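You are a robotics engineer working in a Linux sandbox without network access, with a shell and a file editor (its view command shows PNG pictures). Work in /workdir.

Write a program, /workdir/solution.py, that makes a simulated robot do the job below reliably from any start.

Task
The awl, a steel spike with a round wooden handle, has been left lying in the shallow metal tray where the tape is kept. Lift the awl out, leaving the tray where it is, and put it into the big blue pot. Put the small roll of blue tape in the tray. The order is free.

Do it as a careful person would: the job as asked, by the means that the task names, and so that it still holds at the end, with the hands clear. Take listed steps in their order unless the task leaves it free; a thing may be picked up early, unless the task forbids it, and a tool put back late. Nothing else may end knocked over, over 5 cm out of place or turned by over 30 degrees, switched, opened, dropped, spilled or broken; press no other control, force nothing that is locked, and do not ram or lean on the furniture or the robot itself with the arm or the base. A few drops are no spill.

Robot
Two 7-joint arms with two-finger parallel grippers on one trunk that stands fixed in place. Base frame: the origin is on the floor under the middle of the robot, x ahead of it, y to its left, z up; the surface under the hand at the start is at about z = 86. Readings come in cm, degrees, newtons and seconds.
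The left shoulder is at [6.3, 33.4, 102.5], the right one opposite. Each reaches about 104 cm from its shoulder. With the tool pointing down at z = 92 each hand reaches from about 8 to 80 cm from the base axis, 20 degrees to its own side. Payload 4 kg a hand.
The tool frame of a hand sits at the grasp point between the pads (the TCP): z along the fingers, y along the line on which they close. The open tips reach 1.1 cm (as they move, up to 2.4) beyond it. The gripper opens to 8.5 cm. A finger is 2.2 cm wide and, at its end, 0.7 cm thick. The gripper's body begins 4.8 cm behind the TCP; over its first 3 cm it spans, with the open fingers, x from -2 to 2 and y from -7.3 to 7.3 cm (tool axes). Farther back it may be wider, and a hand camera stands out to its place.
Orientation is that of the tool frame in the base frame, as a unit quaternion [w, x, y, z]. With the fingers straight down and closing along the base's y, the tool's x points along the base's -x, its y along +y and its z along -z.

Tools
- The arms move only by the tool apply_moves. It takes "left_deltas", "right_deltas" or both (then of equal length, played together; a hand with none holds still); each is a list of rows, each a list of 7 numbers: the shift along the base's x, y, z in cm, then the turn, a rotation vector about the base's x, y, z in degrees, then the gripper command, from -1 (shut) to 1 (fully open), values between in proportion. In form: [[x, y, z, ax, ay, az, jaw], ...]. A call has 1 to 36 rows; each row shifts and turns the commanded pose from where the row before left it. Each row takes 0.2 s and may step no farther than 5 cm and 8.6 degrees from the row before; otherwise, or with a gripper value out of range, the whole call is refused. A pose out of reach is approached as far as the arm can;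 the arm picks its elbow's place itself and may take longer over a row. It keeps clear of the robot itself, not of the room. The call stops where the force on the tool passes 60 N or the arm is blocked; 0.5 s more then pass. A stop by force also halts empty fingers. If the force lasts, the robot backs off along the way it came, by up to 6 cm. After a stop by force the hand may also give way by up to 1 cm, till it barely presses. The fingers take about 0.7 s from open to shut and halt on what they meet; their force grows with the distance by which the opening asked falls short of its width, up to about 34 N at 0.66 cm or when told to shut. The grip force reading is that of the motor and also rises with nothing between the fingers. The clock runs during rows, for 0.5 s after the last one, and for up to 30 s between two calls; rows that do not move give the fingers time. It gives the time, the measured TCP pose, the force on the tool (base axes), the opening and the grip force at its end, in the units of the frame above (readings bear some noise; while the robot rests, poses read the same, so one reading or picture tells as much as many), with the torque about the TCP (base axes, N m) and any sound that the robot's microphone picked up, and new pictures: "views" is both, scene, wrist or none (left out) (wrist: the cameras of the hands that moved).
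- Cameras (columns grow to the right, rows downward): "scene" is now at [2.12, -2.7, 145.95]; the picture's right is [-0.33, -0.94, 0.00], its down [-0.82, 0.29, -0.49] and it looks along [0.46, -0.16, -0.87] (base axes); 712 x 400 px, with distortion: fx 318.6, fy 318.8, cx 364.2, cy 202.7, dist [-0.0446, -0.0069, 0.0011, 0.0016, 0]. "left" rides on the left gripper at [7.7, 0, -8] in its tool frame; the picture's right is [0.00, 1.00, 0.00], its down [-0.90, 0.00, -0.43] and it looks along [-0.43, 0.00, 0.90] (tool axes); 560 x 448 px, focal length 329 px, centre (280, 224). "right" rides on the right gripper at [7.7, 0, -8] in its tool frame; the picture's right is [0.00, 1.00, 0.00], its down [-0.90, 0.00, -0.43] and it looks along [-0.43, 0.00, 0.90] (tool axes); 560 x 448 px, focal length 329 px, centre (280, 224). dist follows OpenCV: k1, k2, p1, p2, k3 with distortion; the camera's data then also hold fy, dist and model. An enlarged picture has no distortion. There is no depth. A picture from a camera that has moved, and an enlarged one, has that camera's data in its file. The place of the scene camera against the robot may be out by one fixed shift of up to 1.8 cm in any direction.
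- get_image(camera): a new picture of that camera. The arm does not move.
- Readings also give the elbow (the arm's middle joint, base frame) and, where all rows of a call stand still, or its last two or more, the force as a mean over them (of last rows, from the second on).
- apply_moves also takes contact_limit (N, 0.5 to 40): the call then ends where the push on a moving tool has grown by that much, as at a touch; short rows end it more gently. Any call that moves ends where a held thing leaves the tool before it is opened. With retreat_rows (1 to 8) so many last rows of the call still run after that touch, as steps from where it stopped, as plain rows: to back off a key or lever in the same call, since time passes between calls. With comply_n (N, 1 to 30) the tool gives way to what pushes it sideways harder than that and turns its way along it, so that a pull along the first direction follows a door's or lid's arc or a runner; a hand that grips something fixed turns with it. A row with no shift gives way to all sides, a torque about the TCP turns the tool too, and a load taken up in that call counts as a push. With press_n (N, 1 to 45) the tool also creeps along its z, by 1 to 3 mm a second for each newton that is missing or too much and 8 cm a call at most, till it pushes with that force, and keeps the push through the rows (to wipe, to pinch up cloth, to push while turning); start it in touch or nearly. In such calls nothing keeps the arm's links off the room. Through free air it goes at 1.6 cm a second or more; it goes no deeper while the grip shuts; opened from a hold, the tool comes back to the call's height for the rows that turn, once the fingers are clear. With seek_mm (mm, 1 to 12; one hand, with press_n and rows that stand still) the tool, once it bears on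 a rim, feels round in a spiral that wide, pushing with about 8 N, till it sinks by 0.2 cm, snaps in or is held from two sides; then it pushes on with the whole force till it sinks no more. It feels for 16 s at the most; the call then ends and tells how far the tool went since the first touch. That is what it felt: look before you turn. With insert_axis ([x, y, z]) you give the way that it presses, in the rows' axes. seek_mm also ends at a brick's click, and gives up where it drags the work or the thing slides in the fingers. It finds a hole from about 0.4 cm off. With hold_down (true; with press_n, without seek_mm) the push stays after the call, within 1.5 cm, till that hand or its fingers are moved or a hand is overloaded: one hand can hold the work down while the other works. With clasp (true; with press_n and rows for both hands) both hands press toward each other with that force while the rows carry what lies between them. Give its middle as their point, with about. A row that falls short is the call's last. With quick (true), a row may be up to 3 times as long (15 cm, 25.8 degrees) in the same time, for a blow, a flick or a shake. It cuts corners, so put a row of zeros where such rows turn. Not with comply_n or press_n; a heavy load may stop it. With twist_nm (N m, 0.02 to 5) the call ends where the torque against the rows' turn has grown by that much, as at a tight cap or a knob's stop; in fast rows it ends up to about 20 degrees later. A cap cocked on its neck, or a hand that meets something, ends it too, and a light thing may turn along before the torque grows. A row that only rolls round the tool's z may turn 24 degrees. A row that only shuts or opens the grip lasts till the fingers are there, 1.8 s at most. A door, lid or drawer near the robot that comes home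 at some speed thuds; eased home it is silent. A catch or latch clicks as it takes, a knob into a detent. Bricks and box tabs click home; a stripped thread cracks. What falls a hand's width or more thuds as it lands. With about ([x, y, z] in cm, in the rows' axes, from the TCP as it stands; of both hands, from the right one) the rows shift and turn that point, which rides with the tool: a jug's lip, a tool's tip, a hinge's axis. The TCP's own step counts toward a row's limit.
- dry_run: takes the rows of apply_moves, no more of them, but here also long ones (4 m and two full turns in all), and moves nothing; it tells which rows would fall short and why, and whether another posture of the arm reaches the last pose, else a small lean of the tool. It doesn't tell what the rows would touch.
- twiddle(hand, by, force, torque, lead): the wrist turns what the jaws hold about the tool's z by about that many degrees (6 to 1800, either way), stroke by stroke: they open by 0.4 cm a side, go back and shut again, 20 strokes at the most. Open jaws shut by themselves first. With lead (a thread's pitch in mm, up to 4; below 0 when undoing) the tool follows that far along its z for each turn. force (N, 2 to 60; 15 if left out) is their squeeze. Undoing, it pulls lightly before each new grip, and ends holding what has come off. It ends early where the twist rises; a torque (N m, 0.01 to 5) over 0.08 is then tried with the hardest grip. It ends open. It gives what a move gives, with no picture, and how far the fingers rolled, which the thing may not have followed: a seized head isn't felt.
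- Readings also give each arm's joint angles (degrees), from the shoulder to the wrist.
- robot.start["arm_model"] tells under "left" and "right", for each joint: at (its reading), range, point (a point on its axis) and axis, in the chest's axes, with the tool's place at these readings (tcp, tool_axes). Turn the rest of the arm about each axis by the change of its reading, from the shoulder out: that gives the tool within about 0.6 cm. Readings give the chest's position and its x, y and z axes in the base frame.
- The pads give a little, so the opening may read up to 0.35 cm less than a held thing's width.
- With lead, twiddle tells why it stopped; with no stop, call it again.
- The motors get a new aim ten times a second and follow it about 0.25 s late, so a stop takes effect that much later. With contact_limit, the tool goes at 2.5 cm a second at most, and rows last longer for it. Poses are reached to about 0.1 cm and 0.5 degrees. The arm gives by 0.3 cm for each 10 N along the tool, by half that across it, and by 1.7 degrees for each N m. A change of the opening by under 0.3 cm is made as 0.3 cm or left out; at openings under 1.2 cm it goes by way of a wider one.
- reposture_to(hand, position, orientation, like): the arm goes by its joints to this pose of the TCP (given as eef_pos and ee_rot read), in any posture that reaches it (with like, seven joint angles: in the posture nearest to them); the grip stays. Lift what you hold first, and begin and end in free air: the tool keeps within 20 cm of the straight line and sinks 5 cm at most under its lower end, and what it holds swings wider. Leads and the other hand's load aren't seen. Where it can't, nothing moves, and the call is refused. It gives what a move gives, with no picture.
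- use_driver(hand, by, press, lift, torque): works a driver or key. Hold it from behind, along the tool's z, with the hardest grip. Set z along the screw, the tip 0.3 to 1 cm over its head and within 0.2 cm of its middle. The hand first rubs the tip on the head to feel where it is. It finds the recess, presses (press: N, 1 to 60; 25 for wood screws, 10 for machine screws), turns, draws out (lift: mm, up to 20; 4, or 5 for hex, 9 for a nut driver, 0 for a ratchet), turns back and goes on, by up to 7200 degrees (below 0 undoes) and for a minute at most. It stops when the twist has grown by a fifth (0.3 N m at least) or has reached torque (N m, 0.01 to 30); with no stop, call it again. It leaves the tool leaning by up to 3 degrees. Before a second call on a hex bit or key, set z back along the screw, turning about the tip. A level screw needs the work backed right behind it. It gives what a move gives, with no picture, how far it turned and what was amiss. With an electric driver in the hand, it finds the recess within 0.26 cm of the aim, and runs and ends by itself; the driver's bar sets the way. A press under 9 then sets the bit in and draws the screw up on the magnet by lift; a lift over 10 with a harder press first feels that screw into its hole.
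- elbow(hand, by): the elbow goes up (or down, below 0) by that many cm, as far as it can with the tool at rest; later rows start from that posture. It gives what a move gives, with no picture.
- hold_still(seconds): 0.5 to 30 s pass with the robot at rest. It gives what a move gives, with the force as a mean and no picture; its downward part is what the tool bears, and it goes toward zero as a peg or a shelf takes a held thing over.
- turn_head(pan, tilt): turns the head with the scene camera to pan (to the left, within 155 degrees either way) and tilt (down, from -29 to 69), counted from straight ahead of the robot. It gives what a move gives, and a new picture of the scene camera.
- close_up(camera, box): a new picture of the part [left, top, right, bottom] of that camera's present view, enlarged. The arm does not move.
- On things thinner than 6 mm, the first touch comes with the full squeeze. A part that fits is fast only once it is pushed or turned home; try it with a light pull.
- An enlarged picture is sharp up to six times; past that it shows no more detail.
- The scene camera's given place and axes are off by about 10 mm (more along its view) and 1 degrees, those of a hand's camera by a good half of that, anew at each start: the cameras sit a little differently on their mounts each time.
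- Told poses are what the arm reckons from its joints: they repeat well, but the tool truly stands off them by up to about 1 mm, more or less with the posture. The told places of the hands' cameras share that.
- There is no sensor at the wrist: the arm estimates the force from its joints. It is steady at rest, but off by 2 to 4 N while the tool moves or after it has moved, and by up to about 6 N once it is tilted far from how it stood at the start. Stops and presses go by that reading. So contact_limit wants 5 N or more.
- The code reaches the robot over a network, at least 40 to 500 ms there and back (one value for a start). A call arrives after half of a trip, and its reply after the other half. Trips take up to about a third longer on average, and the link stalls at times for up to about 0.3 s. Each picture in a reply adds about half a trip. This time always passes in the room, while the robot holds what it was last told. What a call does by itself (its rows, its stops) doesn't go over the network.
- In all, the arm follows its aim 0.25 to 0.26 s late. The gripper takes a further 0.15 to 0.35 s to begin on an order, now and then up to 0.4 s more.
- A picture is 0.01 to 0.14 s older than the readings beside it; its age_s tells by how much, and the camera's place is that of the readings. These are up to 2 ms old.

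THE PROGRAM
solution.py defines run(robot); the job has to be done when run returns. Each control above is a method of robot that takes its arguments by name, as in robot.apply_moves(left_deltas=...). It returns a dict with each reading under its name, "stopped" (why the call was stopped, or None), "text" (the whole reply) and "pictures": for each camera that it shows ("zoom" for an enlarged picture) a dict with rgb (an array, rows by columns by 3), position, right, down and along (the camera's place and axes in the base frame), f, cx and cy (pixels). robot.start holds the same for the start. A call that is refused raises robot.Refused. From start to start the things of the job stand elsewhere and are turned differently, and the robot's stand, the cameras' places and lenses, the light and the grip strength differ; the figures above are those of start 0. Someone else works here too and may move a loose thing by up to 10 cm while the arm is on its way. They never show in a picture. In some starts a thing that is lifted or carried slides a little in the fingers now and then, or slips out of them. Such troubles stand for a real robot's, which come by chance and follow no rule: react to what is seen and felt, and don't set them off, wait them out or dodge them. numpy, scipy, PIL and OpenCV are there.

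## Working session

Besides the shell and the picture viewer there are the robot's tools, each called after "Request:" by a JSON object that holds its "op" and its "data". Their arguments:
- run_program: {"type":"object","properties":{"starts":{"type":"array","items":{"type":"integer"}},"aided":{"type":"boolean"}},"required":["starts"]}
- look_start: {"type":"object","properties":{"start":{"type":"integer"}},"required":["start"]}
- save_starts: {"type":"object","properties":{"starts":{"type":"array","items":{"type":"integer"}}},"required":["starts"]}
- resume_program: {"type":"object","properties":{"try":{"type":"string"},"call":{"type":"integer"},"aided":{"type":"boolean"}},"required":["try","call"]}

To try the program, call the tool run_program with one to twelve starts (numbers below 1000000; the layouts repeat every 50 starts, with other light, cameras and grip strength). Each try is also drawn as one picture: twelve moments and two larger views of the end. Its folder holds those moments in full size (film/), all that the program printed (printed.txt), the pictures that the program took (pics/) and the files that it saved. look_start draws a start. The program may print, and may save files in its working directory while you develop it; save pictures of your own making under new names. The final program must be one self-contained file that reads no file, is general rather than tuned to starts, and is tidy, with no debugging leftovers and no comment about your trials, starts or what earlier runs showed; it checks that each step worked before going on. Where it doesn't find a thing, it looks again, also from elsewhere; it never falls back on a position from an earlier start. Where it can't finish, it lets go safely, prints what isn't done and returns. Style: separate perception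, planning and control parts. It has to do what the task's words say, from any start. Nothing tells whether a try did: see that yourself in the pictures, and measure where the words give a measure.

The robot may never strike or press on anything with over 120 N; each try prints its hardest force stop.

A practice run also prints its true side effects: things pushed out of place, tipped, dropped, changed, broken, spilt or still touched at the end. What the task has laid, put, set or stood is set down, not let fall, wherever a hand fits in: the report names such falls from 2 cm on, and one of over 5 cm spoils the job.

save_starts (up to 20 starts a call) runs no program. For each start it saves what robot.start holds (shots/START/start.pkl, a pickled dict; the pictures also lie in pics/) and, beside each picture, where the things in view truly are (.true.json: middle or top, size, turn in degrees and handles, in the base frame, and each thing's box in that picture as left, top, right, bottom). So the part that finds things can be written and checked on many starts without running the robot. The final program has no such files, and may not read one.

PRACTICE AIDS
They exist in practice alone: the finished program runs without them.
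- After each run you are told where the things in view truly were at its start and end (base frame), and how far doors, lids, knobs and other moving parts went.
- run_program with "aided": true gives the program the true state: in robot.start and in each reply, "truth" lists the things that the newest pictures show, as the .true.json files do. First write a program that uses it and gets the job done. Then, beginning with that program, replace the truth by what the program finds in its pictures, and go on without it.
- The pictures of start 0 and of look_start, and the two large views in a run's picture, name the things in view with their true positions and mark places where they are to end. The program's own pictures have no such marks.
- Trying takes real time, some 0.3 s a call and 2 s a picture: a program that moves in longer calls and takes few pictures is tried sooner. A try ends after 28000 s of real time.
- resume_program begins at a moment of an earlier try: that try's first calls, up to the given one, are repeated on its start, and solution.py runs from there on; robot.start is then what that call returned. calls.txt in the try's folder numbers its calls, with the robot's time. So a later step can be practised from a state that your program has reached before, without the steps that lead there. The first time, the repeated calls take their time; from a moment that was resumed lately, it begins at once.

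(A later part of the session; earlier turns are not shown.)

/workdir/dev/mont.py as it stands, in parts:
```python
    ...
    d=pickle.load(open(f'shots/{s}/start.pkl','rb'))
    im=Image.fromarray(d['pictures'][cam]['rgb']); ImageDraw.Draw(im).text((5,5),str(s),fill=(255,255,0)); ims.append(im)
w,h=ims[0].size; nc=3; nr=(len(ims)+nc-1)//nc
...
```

View /workdir/dev/m1.png

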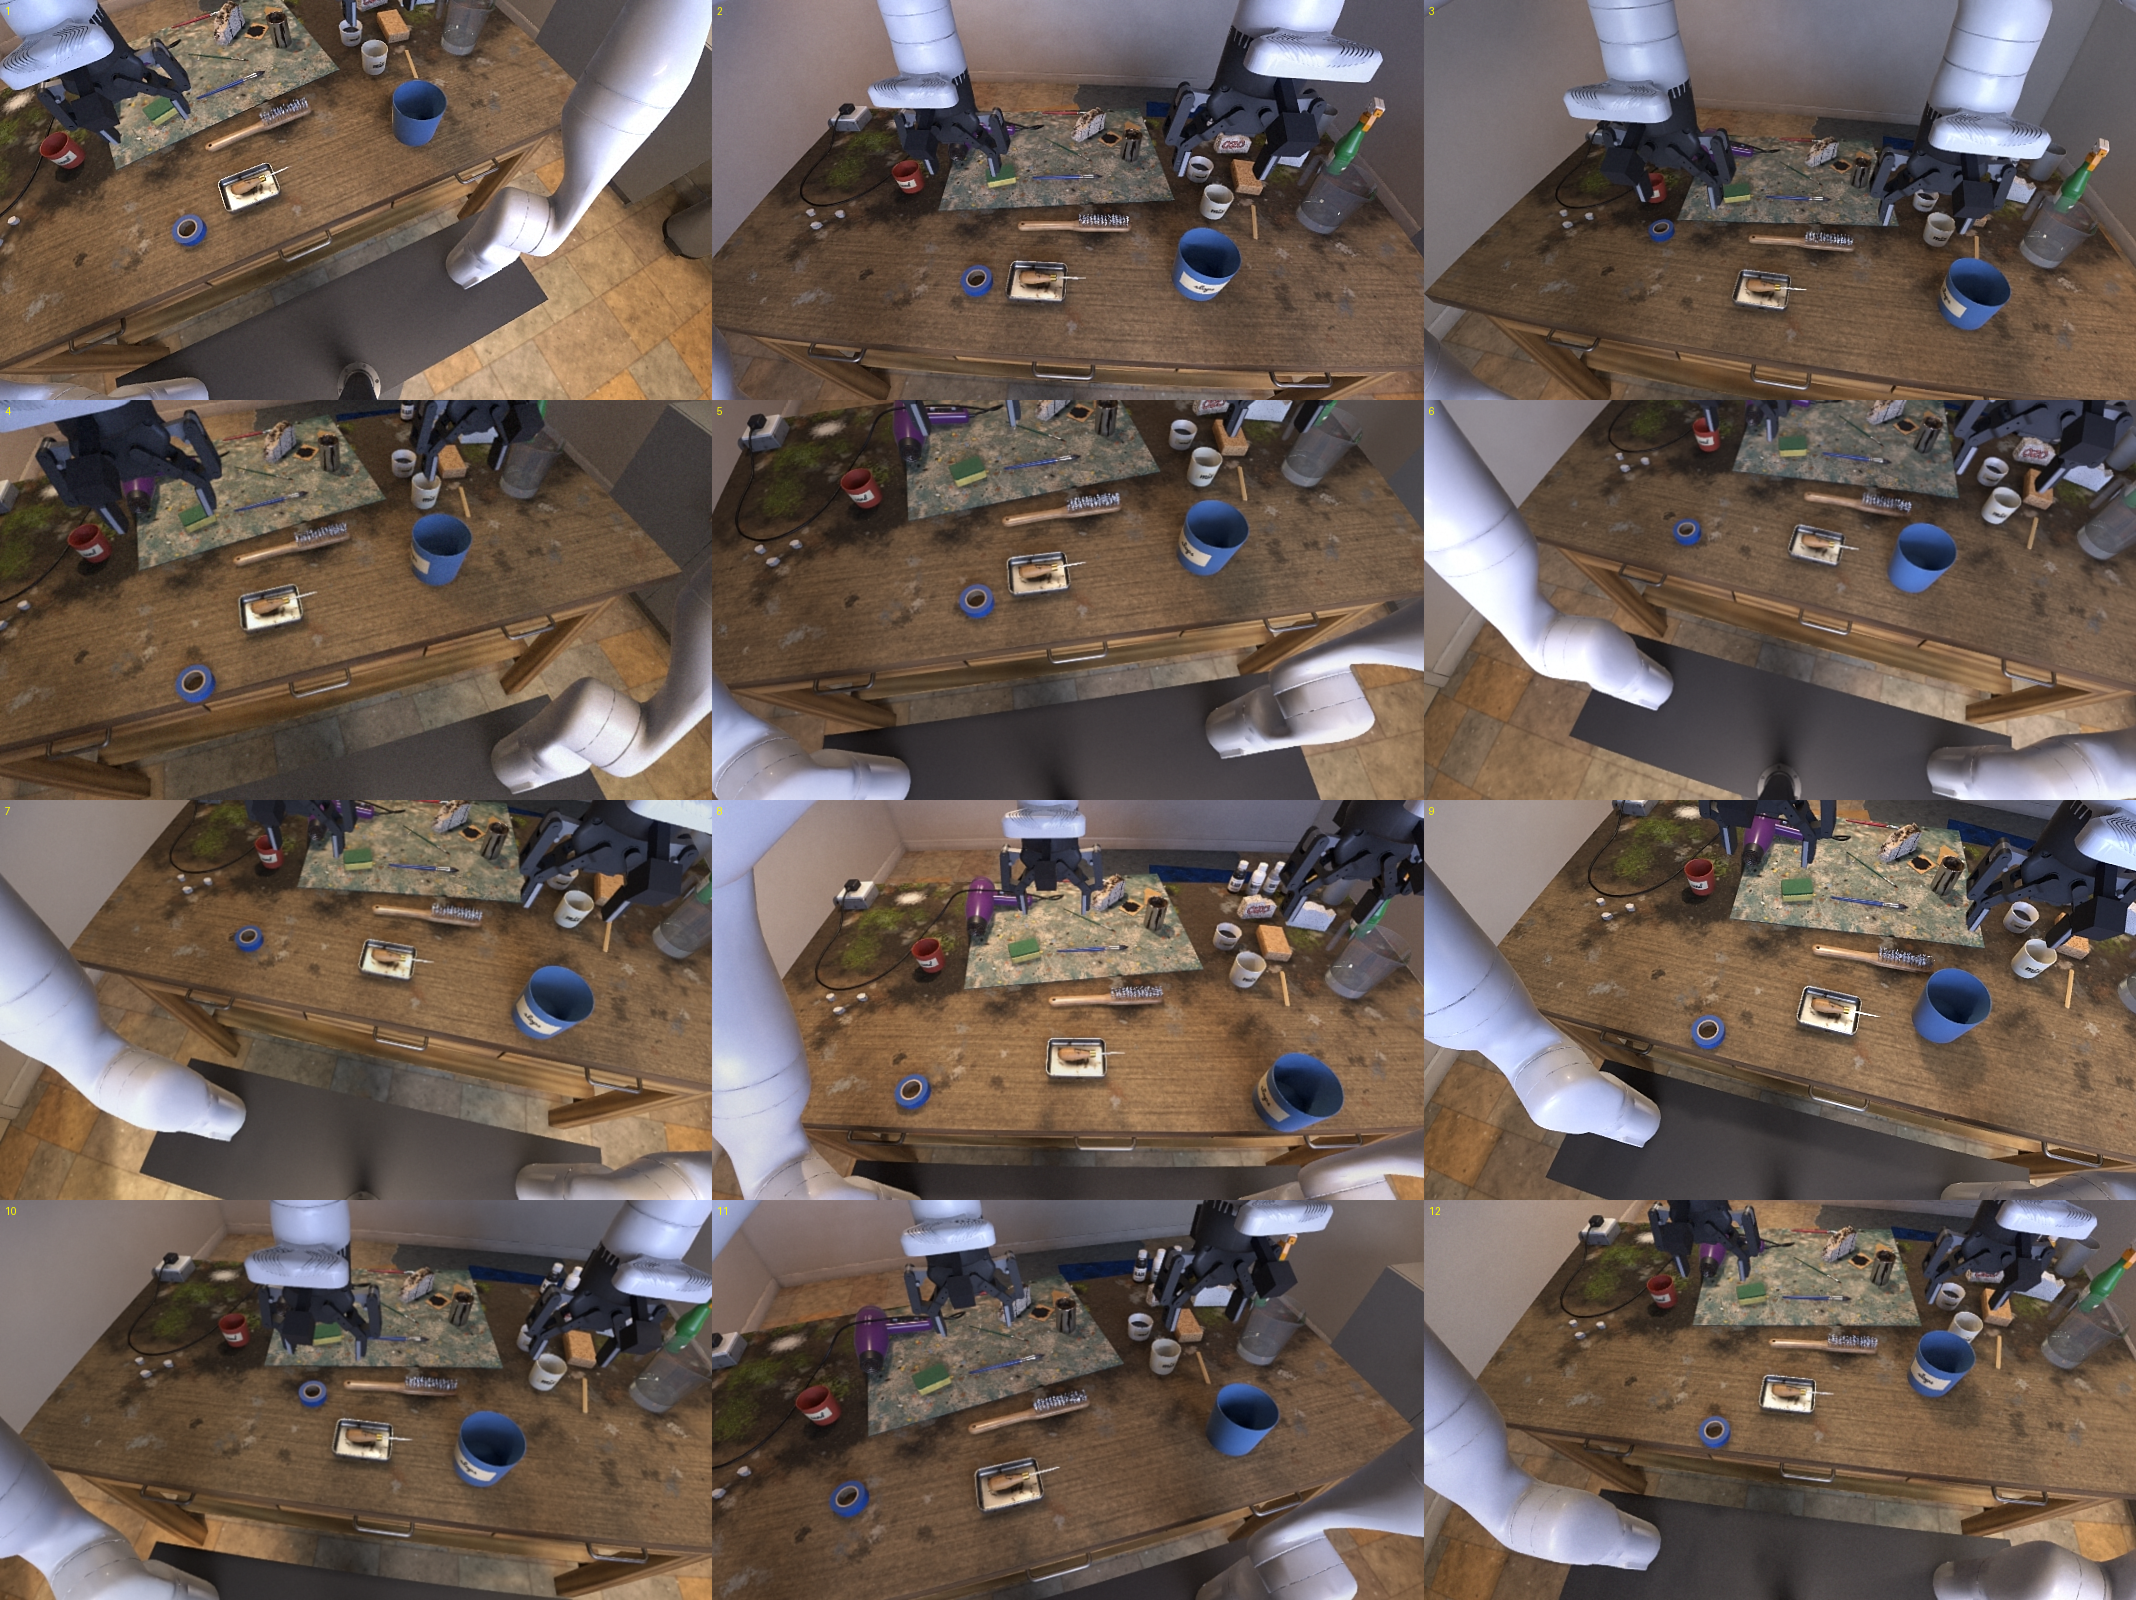

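View /workdir/dev/m2.png

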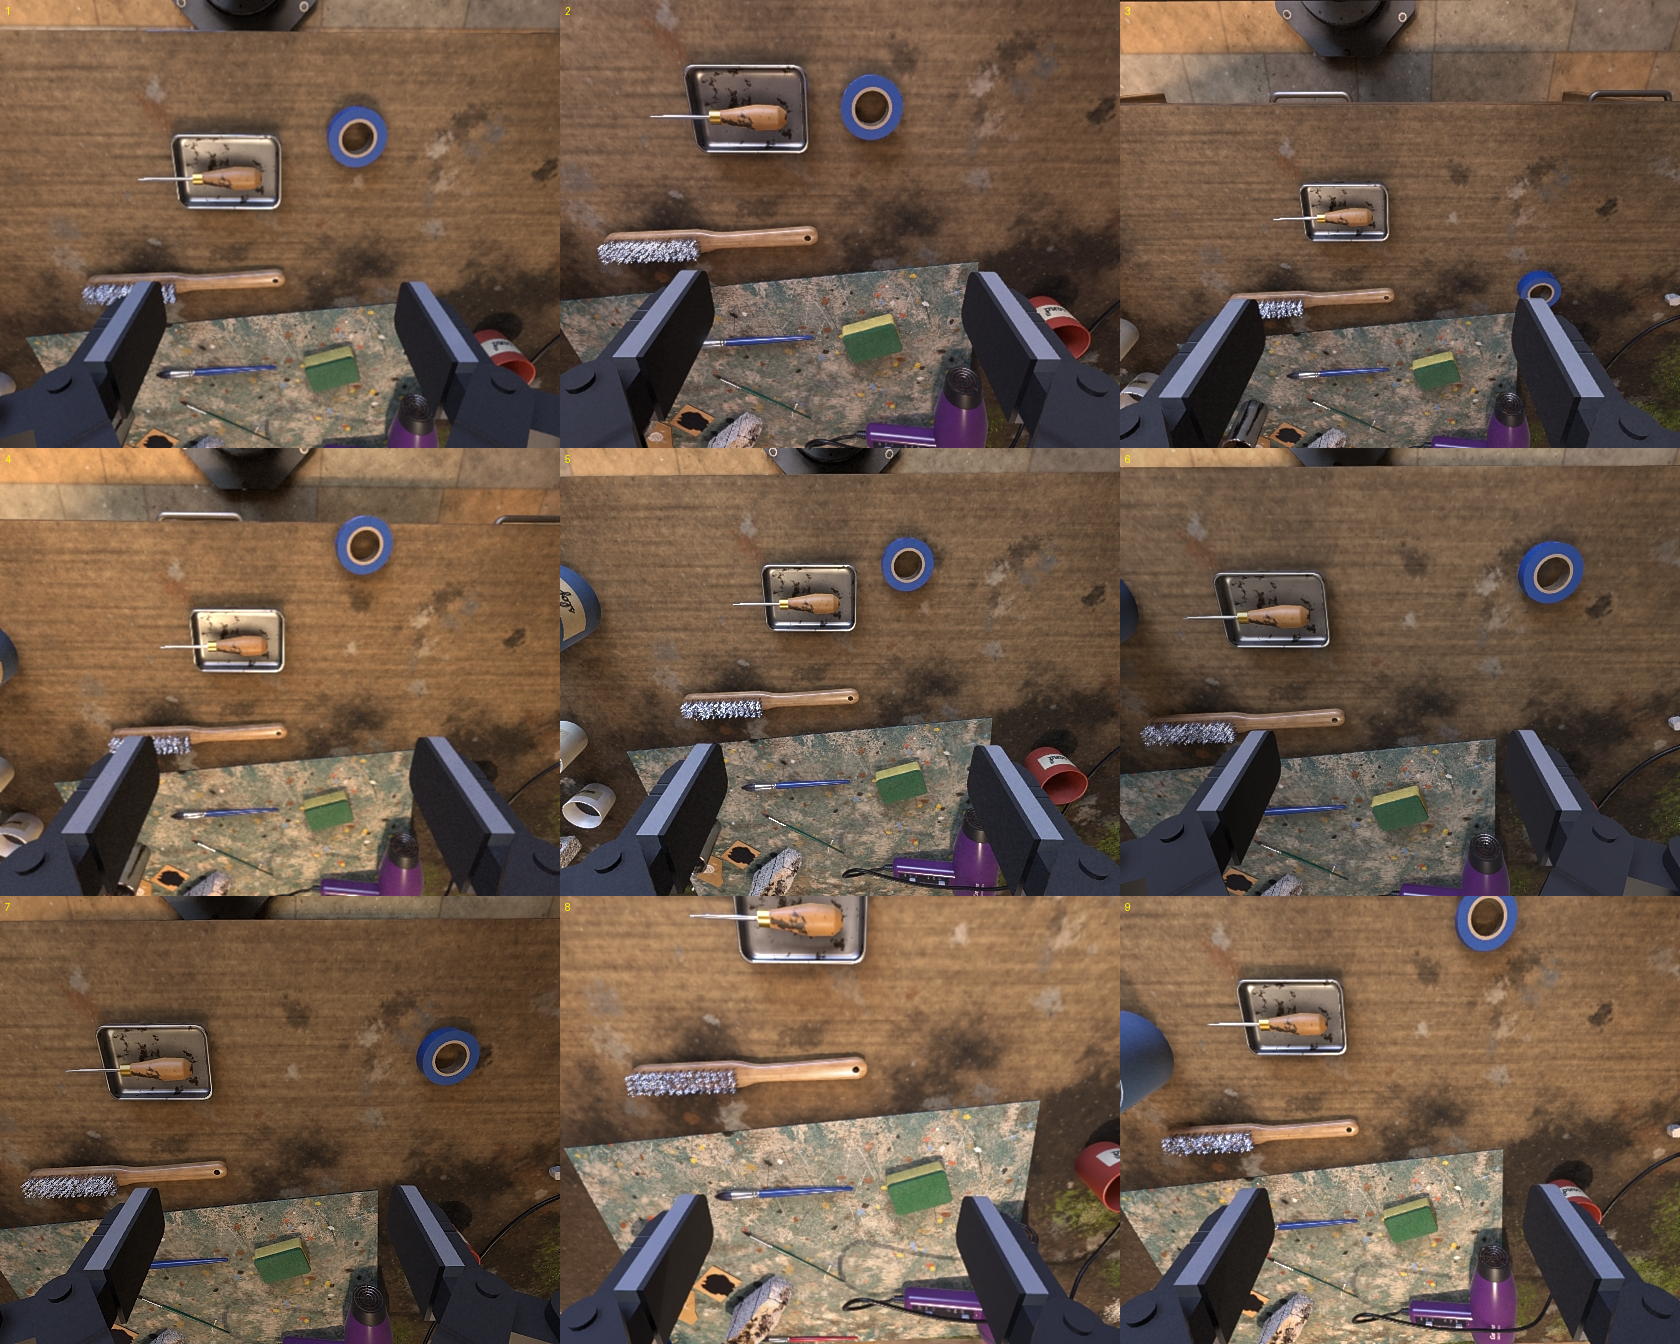

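View /workdir/dev/m3.png

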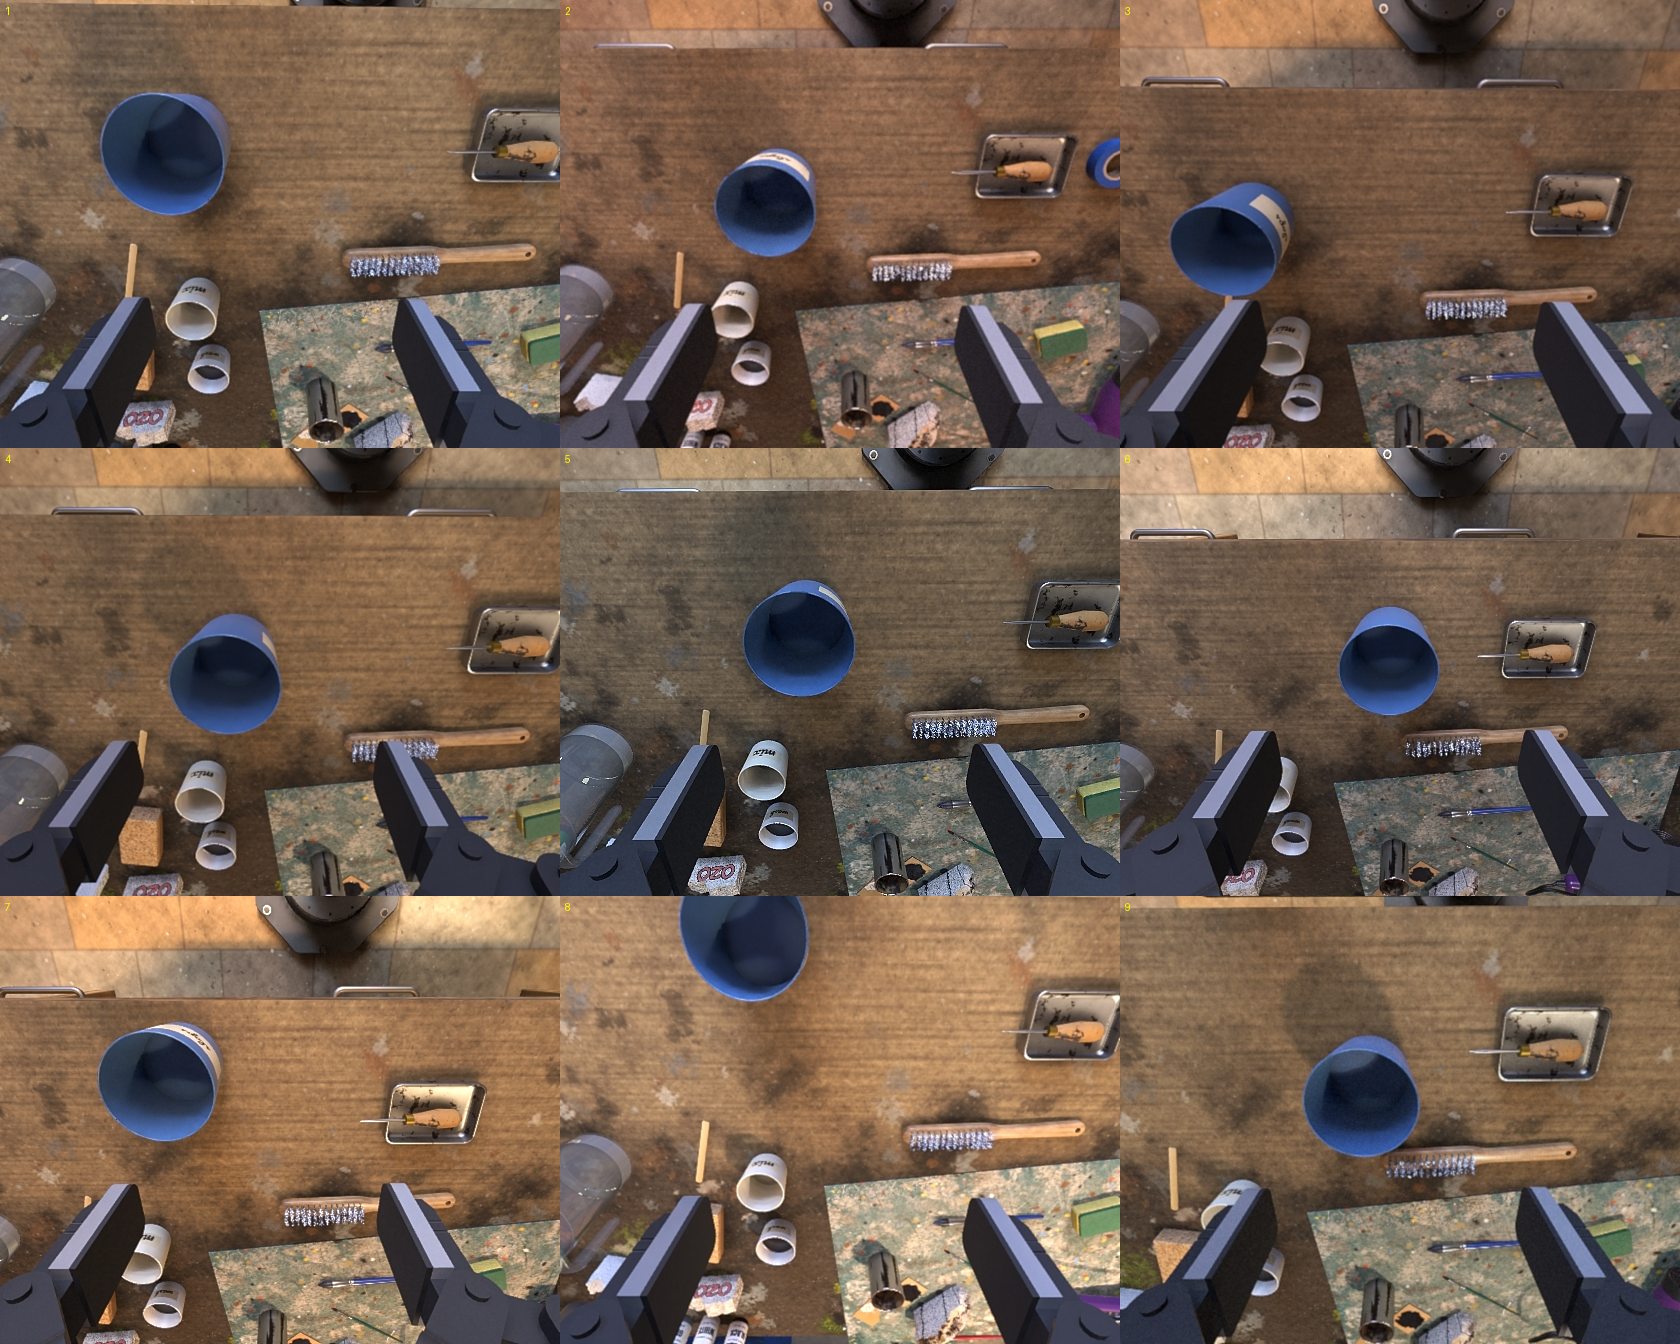

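```bash
cd /workdir; cat > solution.py <<'E'
import numpy as np, pickle, time
def show(tag, r):
    print('---', tag)
    for k, v in r.items():
        if k == 'pictures':
            for c, p in v.items(): print('  pic', c, {a: (b if a != 'rgb' else b.shape) for a, b in p.items()})
        elif k not in ('arm_model',): print('  ', k, repr(v)[:1500])
def run(robot):
    print([a for a in dir(robot) if not a.startswith('_')])
    show('zoom', robot.close_up(camera='left', box=[160, 110, 330, 240]))
    show('zoom', robot.close_up(camera='right', box=[0, 80, 190, 240]))
    show('dry', robot.dry_run(right_deltas=[[0, 0, 0, 0, 0, 90, 1]]))
    show('dry', robot.dry_run(right_deltas=[[0, 0, 0, 0, 0, -90, 1]]))
    show('dry', robot.dry_run(right_deltas=[[0, 0, 0, 0, 0, 90, 1],[60,0,0,0,0,0,1]]))
    show('head', robot.turn_head(pan=0, tilt=45))
    show('move', robot.apply_moves(left_deltas=[[1, 1, -1, 0, 0, -7.5, -0.35]] * 12, right_deltas=[[0, 0, 0, 0, 0, 7.5, 0]] * 12, views='both'))
    robot.close_up(camera='scene', box=[100, 0, 400, 260])
    robot.close_up(camera='scene', box=[400, 0, 712, 260])
    robot.close_up(camera='scene', box=[480, 200, 712, 360])
E
```

```text
(no output)
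```

Request:
{"op": "run_program", "data": {"starts": [0], "aided": true}}

```text
start 0: the program ran to its end; ended at 7 s after 10 calls; force stops 0; side effects: none; picture: runs/003_start0/film.png
truly, at the start (base frame, cm): awl middle [39.6, 7.0, 88.1], turned -91.0 degrees; slop pot middle [39.8, -41.7, 91.0], turned 35.0 degrees; insulating tape middle [33.8, 27.6, 86.9], turned 28.0 degrees; scrap tray top [39.0, 10.0, 86.4], turned -90.0 degrees; scrap tray middle [39.0, 10.0, 87.1], turned -90.0 degrees; wire brush middle [54.6, 3.0, 87.8], turned -87.0 degrees; mixing cup middle [62.0, -31.0, 89.0], turned -90.0 degrees; stirring stick middle [59.0, -41.0, 86.1], turned -15.0 degrees; middle bench drawer middle [45.1, 4.0, 73.9], slid to 0.0 (shut 0.0, open 33.0)
truly, at the end (base frame, cm): awl middle [39.6, 7.0, 88.1], turned -91.0 degrees; slop pot middle [39.8, -41.7, 91.0], turned 35.0 degrees; insulating tape middle [33.8, 27.6, 86.9], turned 28.0 degrees; scrap tray top [39.0, 10.0, 86.4], turned -90.0 degrees; scrap tray middle [39.0, 10.0, 87.1], turned -90.0 degrees; wire brush middle [54.6, 3.0, 87.8], turned -87.0 degrees; sponge middle [70.0, 24.0, 87.6]; mixing cup middle [62.0, -31.0, 89.0], turned -90.0 degrees; middle bench drawer middle [45.1, 4.0, 73.9], slid to 0.0 (shut 0.0, open 33.0); blue mop brush middle [71.4, 6.0, 86.8], turned -86.0 degrees; sand pot middle [66.5, 47.5, 89.0], turned -90.0 degrees; stirring stick middle [59.0, -41.0, 86.1], turned -15.0 degrees; craft mat middle [83.8, 10.3, 86.1], turned -90.0 degrees; left bench drawer middle [45.1, 52.7, 73.9], slid to 0.0 (shut 0.0, open 33.0); green paint brush middle [84.0, 6.9, 86.6], turned -126.0 degrees
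truly, parts that move: middle bench drawer slides from 0 (shut) to 330 (open) mm: 0 at the start, 0 to 0 on the way, 0 at the end; left bench drawer slides from 0 (shut) to 330 (open) mm: 0 at the start, 0 to 0 on the way, 0 at the end
0.0], [-0.0001, 1.0, 0.0001], [0.0, -0.0001, 1.0]]
   head pan, tilt [0.1, 45.0]
   truth [{'name': 'awl', 'centre': [39.6, 7.0, 88.1], 'size': [13.6, 2.6, 2.6], 'yaw': -91.0, 'tilt': 11, 'foot_top_z': [86.0, 90.3]}, {'name': 'slop pot', 'centre': [39.8, -41.7, 91.0], 'size': [11.6, 11.3, 10.0], 'yaw': 35.0, 'tilt': 0, 'foot_top_z': [86.0, 96.0]}, {'name': 'insulating tape', 'centre': [33.8, 27.6, 86.9], 'size': [6.2, 6.2, 1.9], 'yaw': 28.0, 'tilt': 0, 'foot_top_z': [86.0, 87.9]}, {'name': 'scrap tray', 'top': [39.0, 10.0, 86.4], 'size': [11.4, 7.9], 'yaw': -90.0}, {'name': 'scrap tray', 'centre': [39.0, 10.0, 87.1], 'size': [12.0, 8.5, 2.2], 'yaw': -90.0, 'tilt': 0, 'foot_top_z': [86.0, 88.2]}, {'name': 'wire brush', 'centre': [54.6, 3.0, 87.8], 'size': [26.6, 3.0, 4.0], 'yaw': -87.0, 'tilt': 178, 'foot_top_z': [85.5, 90.1], 'handles': [[54.1, 10.6, 86.6]]}, {'name': 'sponge', 'centre': [70.0, 24.0, 87.6], 'corners': [[73.5, 21.4, 86.6], [71.0, 28.2, 86.6], [66.5, 26.5, 86.6], [69.0, 19.8, 88.6]], 'top_z': 88.8}, {'name': 'mixing cup', 'centre': [62.0, -31.0, 89.0], 'size': [6.8, 6.6, 6.0], 'yaw': -90.0, 'tilt': 0, 'foot_top_z': [86.0, 92.0]}, {'name': 'middle bench drawer', 'centre': [45.1, 4.0, 73.9], 'handles': [[24.5, 4.0, 75.9]], 'moves': 'slides', 'axis': [-1.0, 0.0, 0.0], 'now': 0.0, 'shut_open': [0.0, 33.0]}, {'name': 'blue mop brush', 'centre': [71.4, 6.0, 86.8], 'size': [19.0, 1.4, 1.4], 'yaw': -86.0, 'tilt': 9, 'foot_top_z': [85.8, 87.8]}, {'name': 'sand pot', 'centre': [66.5, 47.5, 89.0], 'size': [6.8, 6.6, 6.0], 'yaw': -90.0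, 'tilt': 0, 'foot_top_z':
  pic scene {'position': array([4.8700e+00, 1.0000e-02, 1.4854e+02]), 'right': array([ 1.3e-03, -1.0e+00, -1.0e-04]), 'down': array([-0.7071, -0.0009, -0.7071]), 'along': array([ 0.7071,  0.001 , -0.7071]), 'f': 318.6, 'cx': 364.2, 'cy': 202.7, 'fy': 318.8, 'dist': array([-0.0446, -0.0069,  0.0011,  0.0016,  0.    ]), 'model': 'radial', 'age_s': 0.029, 'rgb': (400, 712, 3)}
  pic right {'position': array([ 36.54, -30.9 , 122.93]), 'right': array([-0.9301,  0.3673, -0.002 ]), 'down': array([0.33  , 0.8378, 0.4351]), 'along': array([ 0.1615,  0.404 , -0.9004]), 'f': 328.8, 'cx': 280.0, 'cy': 224.0, 'age_s': 0.021, 'rgb': (448, 560, 3)}
  pic left {'position': array([ 43.51,  28.94, 113.33]), 'right': array([ 0.9604,  0.2788, -0.0015]), 'down': array([ 0.2519, -0.8654,  0.4333]), 'along': array([ 0.1195, -0.4165, -0.9012]), 'f': 328.8, 'cx': 280.0, 'cy': 224.0, 'age_s': 0.027, 'rgb': (448, 560, 3)}
```

```bash
cd /workdir; ls -R runs/003_start0; cat runs/003_start0/calls.txt; grep -v "^   truth" runs/003_start0/printed.txt | cut -c1-1300
```

```text
runs/003_start0:
calls.txt
film
film.png
pics
printed.txt
solution.py

runs/003_start0/film:
00_0s.png
01_0s.png
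02_2s.png
03_2s.png
04_2s.png
05_2s.png
06_6s.png
07_6s.png
08_6s.png
09_6s.png
10_7s.png
11_7s.png

runs/003_start0/pics:
000_left.json
000_left.png
000_right.json
000_right.png
000_scene.json
000_scene.png
001_zoom.json
001_zoom.png
002_zoom.json
002_zoom.png
006_scene.json
006_scene.png
007_left.json
007_left.png
007_right.json
007_right.png
007_scene.json
007_scene.png
008_zoom.json
008_zoom.png
009_zoom.json
009_zoom.png
010_zoom.json
010_zoom.png
1 0.1 s close_up
2 0.4 s close_up
3 0.7 s dry_run
4 0.9 s dry_run
5 1.1 s dry_run
6 2.5 s turn_head
7 6.0 s apply_moves
8 6.5 s close_up
9 6.8 s close_up
10 7.1 s close_up
['Refused', 'start']
--- zoom
   stopped None
   text '3.29 times; it has an f, cx and cy of its own'
   3.29 times; it has an f, cx and cy of its own ''
  pic zoom {'position': array([ 28.08,  11.67, 123.27]), 'right': array([2.2e-03, 1.0e+00, 6.0e-04]), 'down': array([ 0.9026, -0.0022,  0.4303]), 'along': array([ 4.303e-01, -4.000e-04, -9.026e-01]), 'f': 1083.2, 'cx': 395.3, 'cy': 385.4, 'age_s': 0.047, 'rgb': (448, 560, 3)}
--- zoom
   stopped None
   text '2.80 times; it has an f, cx and cy of its own'
   2.80 times; it has an f, cx and cy of its own ''
  pic zoom {'position': array([ 31.64, -23.56, 123.1 ]), 'right': array([9.0e-04, 1.0e+00, 1.6e-03]), 'down': array([ 0.9031, -0.0015,  0.4295]), 'along': array([ 0.4295,  0.0011, -0.9031]), 'f': 920.7, 'cx': 784.0, 'cy': 403.2, 'age_s': 0.021, 'rgb': (448, 560, 3)}
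--- dry
   stopped None
   text 'right hand would fall short: row 1 (row 1: joint 6, 7 at its end (1 is at the shoulder); short by 0.1 cm and 21.0 degrees; another posture of the arm reaches the last pose)'
   right hand would fall short 'row 1 (row 1: joint 6, 7 at its end (1 is at the shoulder); short by 0.1 cm and 21.0 degrees; another posture of the arm reaches the last pose)'
--- dry
   stopped None
   text 'every row is in reach'
   every row is in reach ''
--- dry
   stopped None
   text 'right hand would fall short: row 1, 2 (row 1: joint 6, 7 at its end (1 is at the shoulder); short by 0.1 cm and 21.0 degrees; no clear posture reaches the last pose from here)'
   right hand would fall short 'row 1, 2 (row 1: joint 6, 7 at its end (1 is at the shoulder); short by 0.1 cm and 21.0 degrees; no clear posture reaches the last pose from here)'
--- head
   stopped None
   text 'time: 2.5\nleft_eef_pos: [35.76, 11.61, 115.12]\nleft_ee_rot: [0.0, 0.001, 1.0, 0.0]\nleft_ft_force: [0.2, -0.5, -0.1]\nleft_wrist_torque: [0.07, 0.04, 0.0]\nleft_gripper_width: 8.52\nleft_finger_force: 0.0\nleft_joint angles: [34.5, 7.2, -1.1, 79.4, 0.1, 93.4, 144.4]\nleft_elbow: [10.7, 30.41, 144.2]\nright_eef_pos: [39.5, -23.54, 115.07]\nright_ee_rot: [-0.001, 0.0, 1.0, 0.0]\nright_ft_force: [-0.1, -0.2, -0.1]\nright_wrist_torque: [0.02, -0.03, 0.0]\nright_gripper_width: 8.52\nright_finger_force: 0.1\nright_joint angles: [-42.2, 17.3, -78.8, 80.8, 17.0, 95.5, 145.5]\nright_elbow: [14.11, -41.81, 142.83]\nchest position: [0.01, -0.0, 102.5]\nchest axes: [[1.0, 0.0, 0.0], [0.0, 1.0, 0.0], [0.0, 0.0, 1.0]]\nhead pan, tilt: [0.1, 45.0]'
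   time 2.5
   left_eef_pos [35.76, 11.61, 115.12]
   left_ee_rot [0.0, 0.001, 1.0, 0.0]
   left_ft_force [0.2, -0.5, -0.1]
   left_wrist_torque [0.07, 0.04, 0.0]
   left_gripper_width 8.52
   left_finger_force 0.0
   left_joint angles [34.5, 7.2, -1.1, 79.4, 0.1, 93.4, 144.4]
   left_elbow [10.7, 30.41, 144.2]
   right_eef_pos [39.5, -23.54, 115.07]
   right_ee_rot [-0.001, 0.0, 1.0, 0.0]
   right_ft_force [-0.1, -0.2, -0.1]
   right_wrist_torque [0.02, -0.03, 0.0]
   right_gripper_width 8.52
   right_finger_force 0.1
   right_joint angles [-42.2, 17.3, -78.8, 80.8, 17.0, 95.5, 145.5]
   right_elbow [14.11, -41.81, 142.83]
   chest position [0.01, -0.0, 102.5]
   chest axes [[1.0, 0.0, 0.0], [0.0, 1.0, 0.0], [0.0, 0.0, 1.0]]
   head pan, tilt [0.1, 45.0]
  pic scene {'position': array([4.8700e+00, 1.0000e-02, 1.4854e+02]), 'right': array([ 0.0011, -1.    ,  0.    ]), 'down': array([-0.7071, -0.0008, -0.7071]), 'along': array([ 0.7071,  0.0008, -0.7071]), 'f': 318.6, 'cx': 364.2, 'cy': 202.7, 'fy': 318.8, 'dist': array([-0.0446, -0.0069,  0.0011,  0.0016,  0.    ]), 'model': 'radial', 'age_s': 0.023, 'rgb': (400, 712, 3)}
--- move
   stopped None
   text "time: 6.0\nleft_eef_pos: [45.57, 21.5, 105.21]\nleft_ee_rot: [0.001, 0.6, 0.8, -0.002]\nleft_ft_force: [-0.3, -0.5, 0.2]\nleft_wrist_torque: [-0.04, -0.06, 0.1]\nleft_gripper_width: 2.76\nleft_finger_force: 0.1\nleft_joint angles: [-22.3, 64.6, -119.4, 87.1, 62.6, 117.5, 175.3]\nleft_elbow: [40.41, 48.69, 121.01]\nright_eef_pos: [39.42, -23.56, 114.96]\nright_ee_rot: [0.002, -0.562, 0.827, 0.0]\nright_ft_force: [-1.6, 0.1, -0.4]\nright_wrist_torque: [0.01, -0.33, -0.08]\nright_gripper_width: 4.25\nright_finger_force: 0.1\nright_joint angles: [-31.1, 48.1, -119.6, 81.6, 47.0, 117.3, 175.4]\nright_elbow: [31.69, -50.3, 130.99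]\nright hand out of reach, approached as far as the arm can: row 10 (row 10: joint 6, 7 at its end (1 is at the shoulder); short by 0.1 cm and 7.0 degrees)\nleft joints allow a turn about the tool's z of: [0.0, -360.0]\nright joints allow a turn about the tool's z of: [360.0, 0.0]\nchest position: [0.01, -0.0, 102.5]\nchest axes: [[1.0, 0.0001, 0.0], [-0.0001, 1.0, 0.0001], [0.0, -0.0001, 1.0]]\nhead pan, tilt: [0.1, 45.0]"
   time 6.0
   left_eef_pos [45.57, 21.5, 105.21]
   left_ee_rot [0.001, 0.6, 0.8, -0.002]
   left_ft_force [-0.3, -0.5, 0.2]
   left_wrist_torque [-0.04, -0.06, 0.1]
   left_gripper_width 2.76
   left_finger_force 0.1
   left_joint angles [-22.3, 64.6, -119.4, 87.1, 62.6, 117.5, 175.3]
   left_elbow [40.41, 48.69, 121.01]
   right_eef_pos [39.42, -23.56, 114.96]
   right_ee_rot [0.002, -0.562, 0.827, 0.0]
   right_ft_force [-1.6, 0.1, -0.4]
   right_wrist_torque [0.01, -0.33, -0.08]
   right_gripper_width 4.25
   right_finger_force 0.1
   right_joint angles [-31.1, 48.1, -119.6, 81.6, 47.0, 117.3, 175.4]
   right_elbow [31.69, -50.3, 130.99]
   right hand out of reach, approached as far as the arm can 'row 10 (row 10: joint 6, 7 at its end (1 is at the shoulder); short by 0.1 cm and 7.0 degrees)'
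   left joints allow a turn about the tool's z of [0.0, -360.0]
   right joints allow a turn about the tool's z of [360.0, 0.0]
   chest position [0.01, -0.0, 102.5]
   chest axes [[1.0, 0.0001, 0.0], [-0.0001, 1.0, 0.0001], [0.0, -0.0001, 1.0]]
   head pan, tilt [0.1, 45.0]
  pic scene {'position': array([4.8700e+00, 1.0000e-02, 1.4854e+02]), 'right': array([ 1.3e-03, -1.0e+00, -1.0e-04]), 'down': array([-0.7071, -0.0009, -0.7071]), 'along': array([ 0.7071,  0.001 , -0.7071]), 'f': 318.6, 'cx': 364.2, 'cy': 202.7, 'fy': 318.8, 'dist': array([-0.0446, -0.0069,  0.0011,  0.0016,  0.    ]), 'model': 'radial', 'age_s': 0.029, 'rgb': (400, 712, 3)}
  pic right {'position': array([ 36.54, -30.9 , 122.93]), 'right': array([-0.9301,  0.3673, -0.002 ]), 'down': array([0.33  , 0.8378, 0.4351]), 'along': array([ 0.1615,  0.404 , -0.9004]), 'f': 328.8, 'cx': 280.0, 'cy': 224.0, 'age_s': 0.021, 'rgb': (448, 560, 3)}
  pic left {'position': array([ 43.51,  28.94, 113.33]), 'right': array([ 0.9604,  0.2788, -0.0015]), 'down': array([ 0.2519, -0.8654,  0.4333]), 'along': array([ 0.1195, -0.4165, -0.9012]), 'f': 328.8, 'cx': 280.0, 'cy': 224.0, 'age_s': 0.027, 'rgb': (448, 560, 3)}
```

```bash
cd /workdir; cat > dev/tile.py <<'E'
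import sys
from PIL import Image,ImageDraw
out=sys.argv[1]; nc=int(sys.argv[2]); fs=sys.argv[3:]
ims=[Image.open(f).convert('RGB') for f in fs]
w=max(i.size[0] for i in ims); h=max(i.size[1] for i in ims); nr=(len(ims)+nc-1)//nc
M=Image.new('RGB',(w*nc,h*nr))
for i,im in enumerate(ims):
    ImageDraw.Draw(im).text((5,5),fs[i].replace('runs/',''),fill=(255,255,0)); M.paste(im,(i%nc*w,i//nc*h))
M.save(out)
E
p=runs/003_start0/pics; python3 dev/tile.py dev/t.png 2 $p/001_zoom.png $p/002_zoom.png $p/007_scene.png $p/008_zoom.png $p/009_zoom.png $p/007_left.png
```

```text
(no output)
```

View /workdir/dev/t.png

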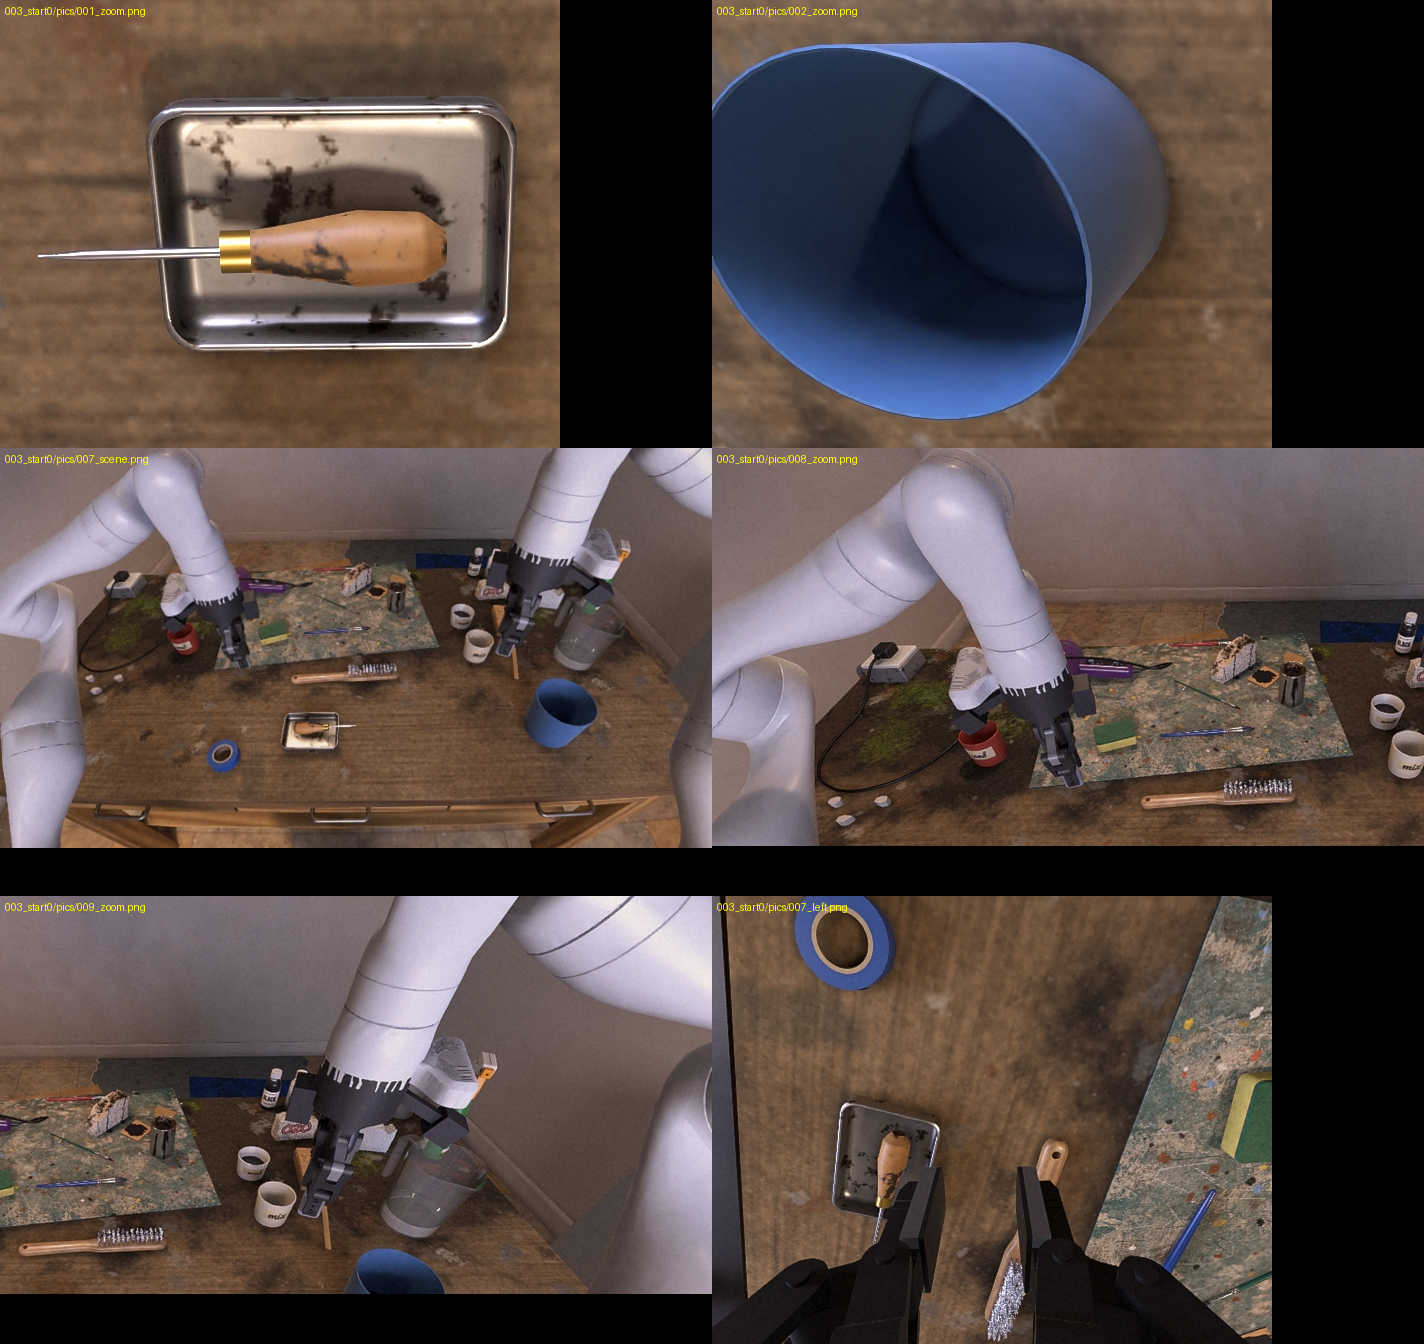

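View /workdir/runs/003_start0/film.png

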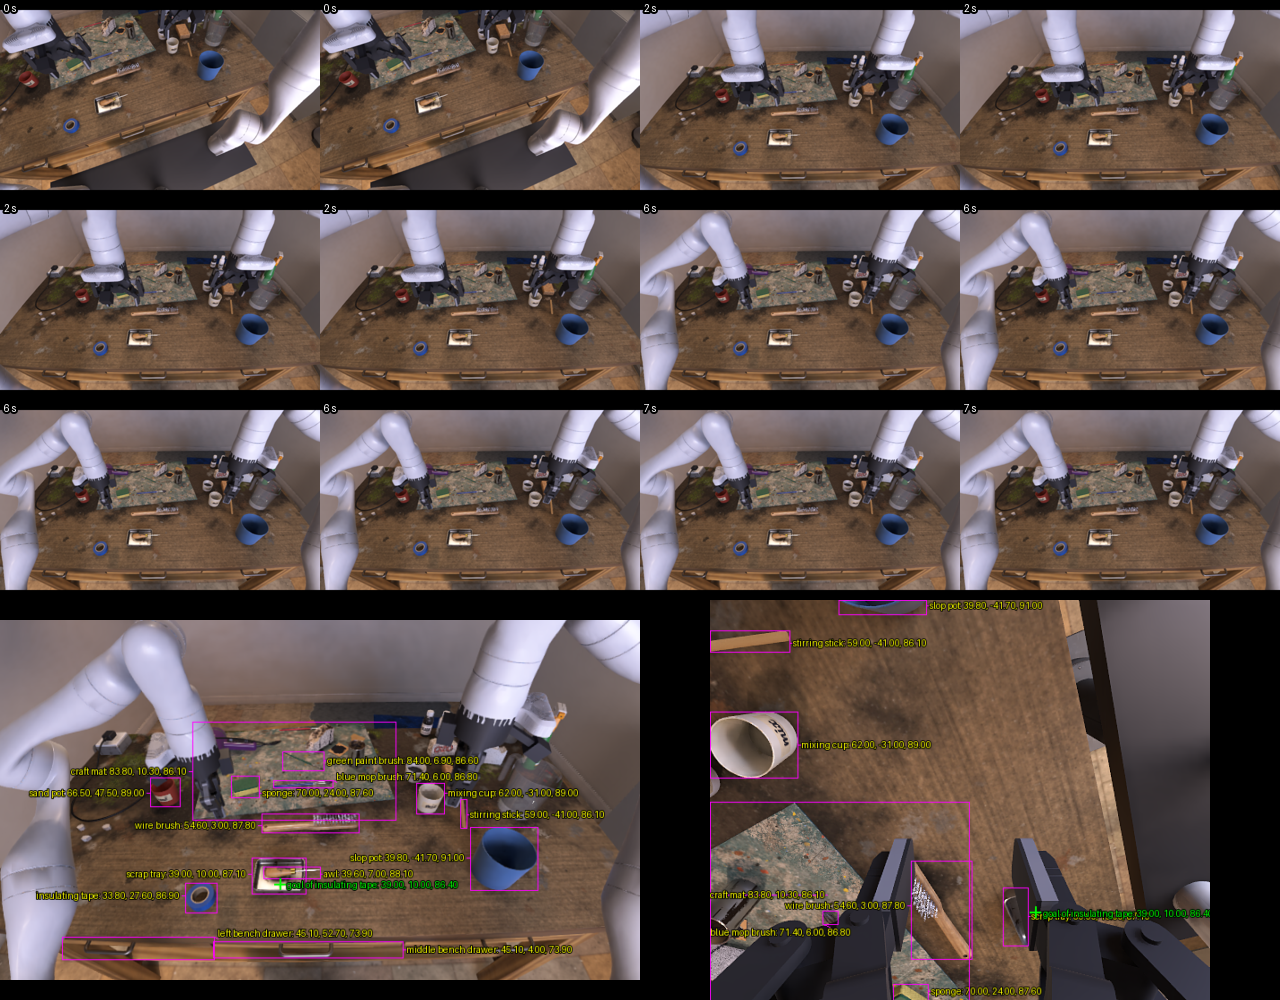

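```bash
cd /workdir; cat > dev/meas.py <<'E'
import json,numpy as np,cv2
def load(f):
    d=json.load(open(f+'.json')); d['rgb']=cv2.imread(f+'.png'); return d
def back(d,u,v,z):
    r=np.array(d['along'])+np.array(d['right'])*(u-d['cx'])/d['f']+np.array(d['down'])*(v-d['cy'])/d['f']
    p=np.array(d['position']); return p+r*(z-p[2])/r[2]
d=load('runs/003_start0/pics/001_zoom')
for n,u,v,z in [('tip',38,256,89.0),('fer0',219,252,88.27),('fer1',251,251,88.13),('wide',357,248,87.7),('w2',420,248,87.43),('butt',447,248,87.3),
  ('fer a',235,231,88.2),('fer b',235,273,88.2),('wa',357,210,87.7),('wb',357,286,87.7),('w2a',422,212,87.43),('w2b',422,283,87.43),('ba',445,230,87.3),('bb',445,266,87.3),('sa',190,248,88.4),('sb',190,258,88.4),
  ('tray l',152,200,88.2),('tray r',514,200,88.2),('tray t',330,103,88.2),('tray b',330,350,88.2)]:
    print(n,back(d,u,v,z).round(2))
cv2.imwrite('dev/t.png',cv2.resize(d['rgb'],None,fx=2.5,fy=2.5,interpolation=cv2.INTER_CUBIC))
E
python3 dev/meas.py
```

```text
tip [39.64 -0.18 89.  ]
fer0 [39.75  5.7  88.27]
fer1 [39.77  6.77 88.13]
wide [39.81 10.35 87.7 ]
w2 [39.91 12.52 87.43]
butt [39.95 13.46 87.3 ]
fer a [39.04  6.28 88.2 ]
fer b [40.53  6.19 88.2 ]
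wa [38.47 10.37 87.7 ]
wb [41.2  10.33 87.7 ]
w2a [38.63 12.58 87.43]
w2b [41.19 12.6  87.43]
ba [39.3  13.38 87.3 ]
bb [40.61 13.4  87.3 ]
sa [39.57  4.76 88.4 ]
sb [39.92  4.73 88.4 ]
tray l [37.97  3.6  88.2 ]
tray r [38.   15.61 88.2 ]
tray t [34.81  9.59 88.2 ]
tray b [43.41  9.35 88.2 ]
```

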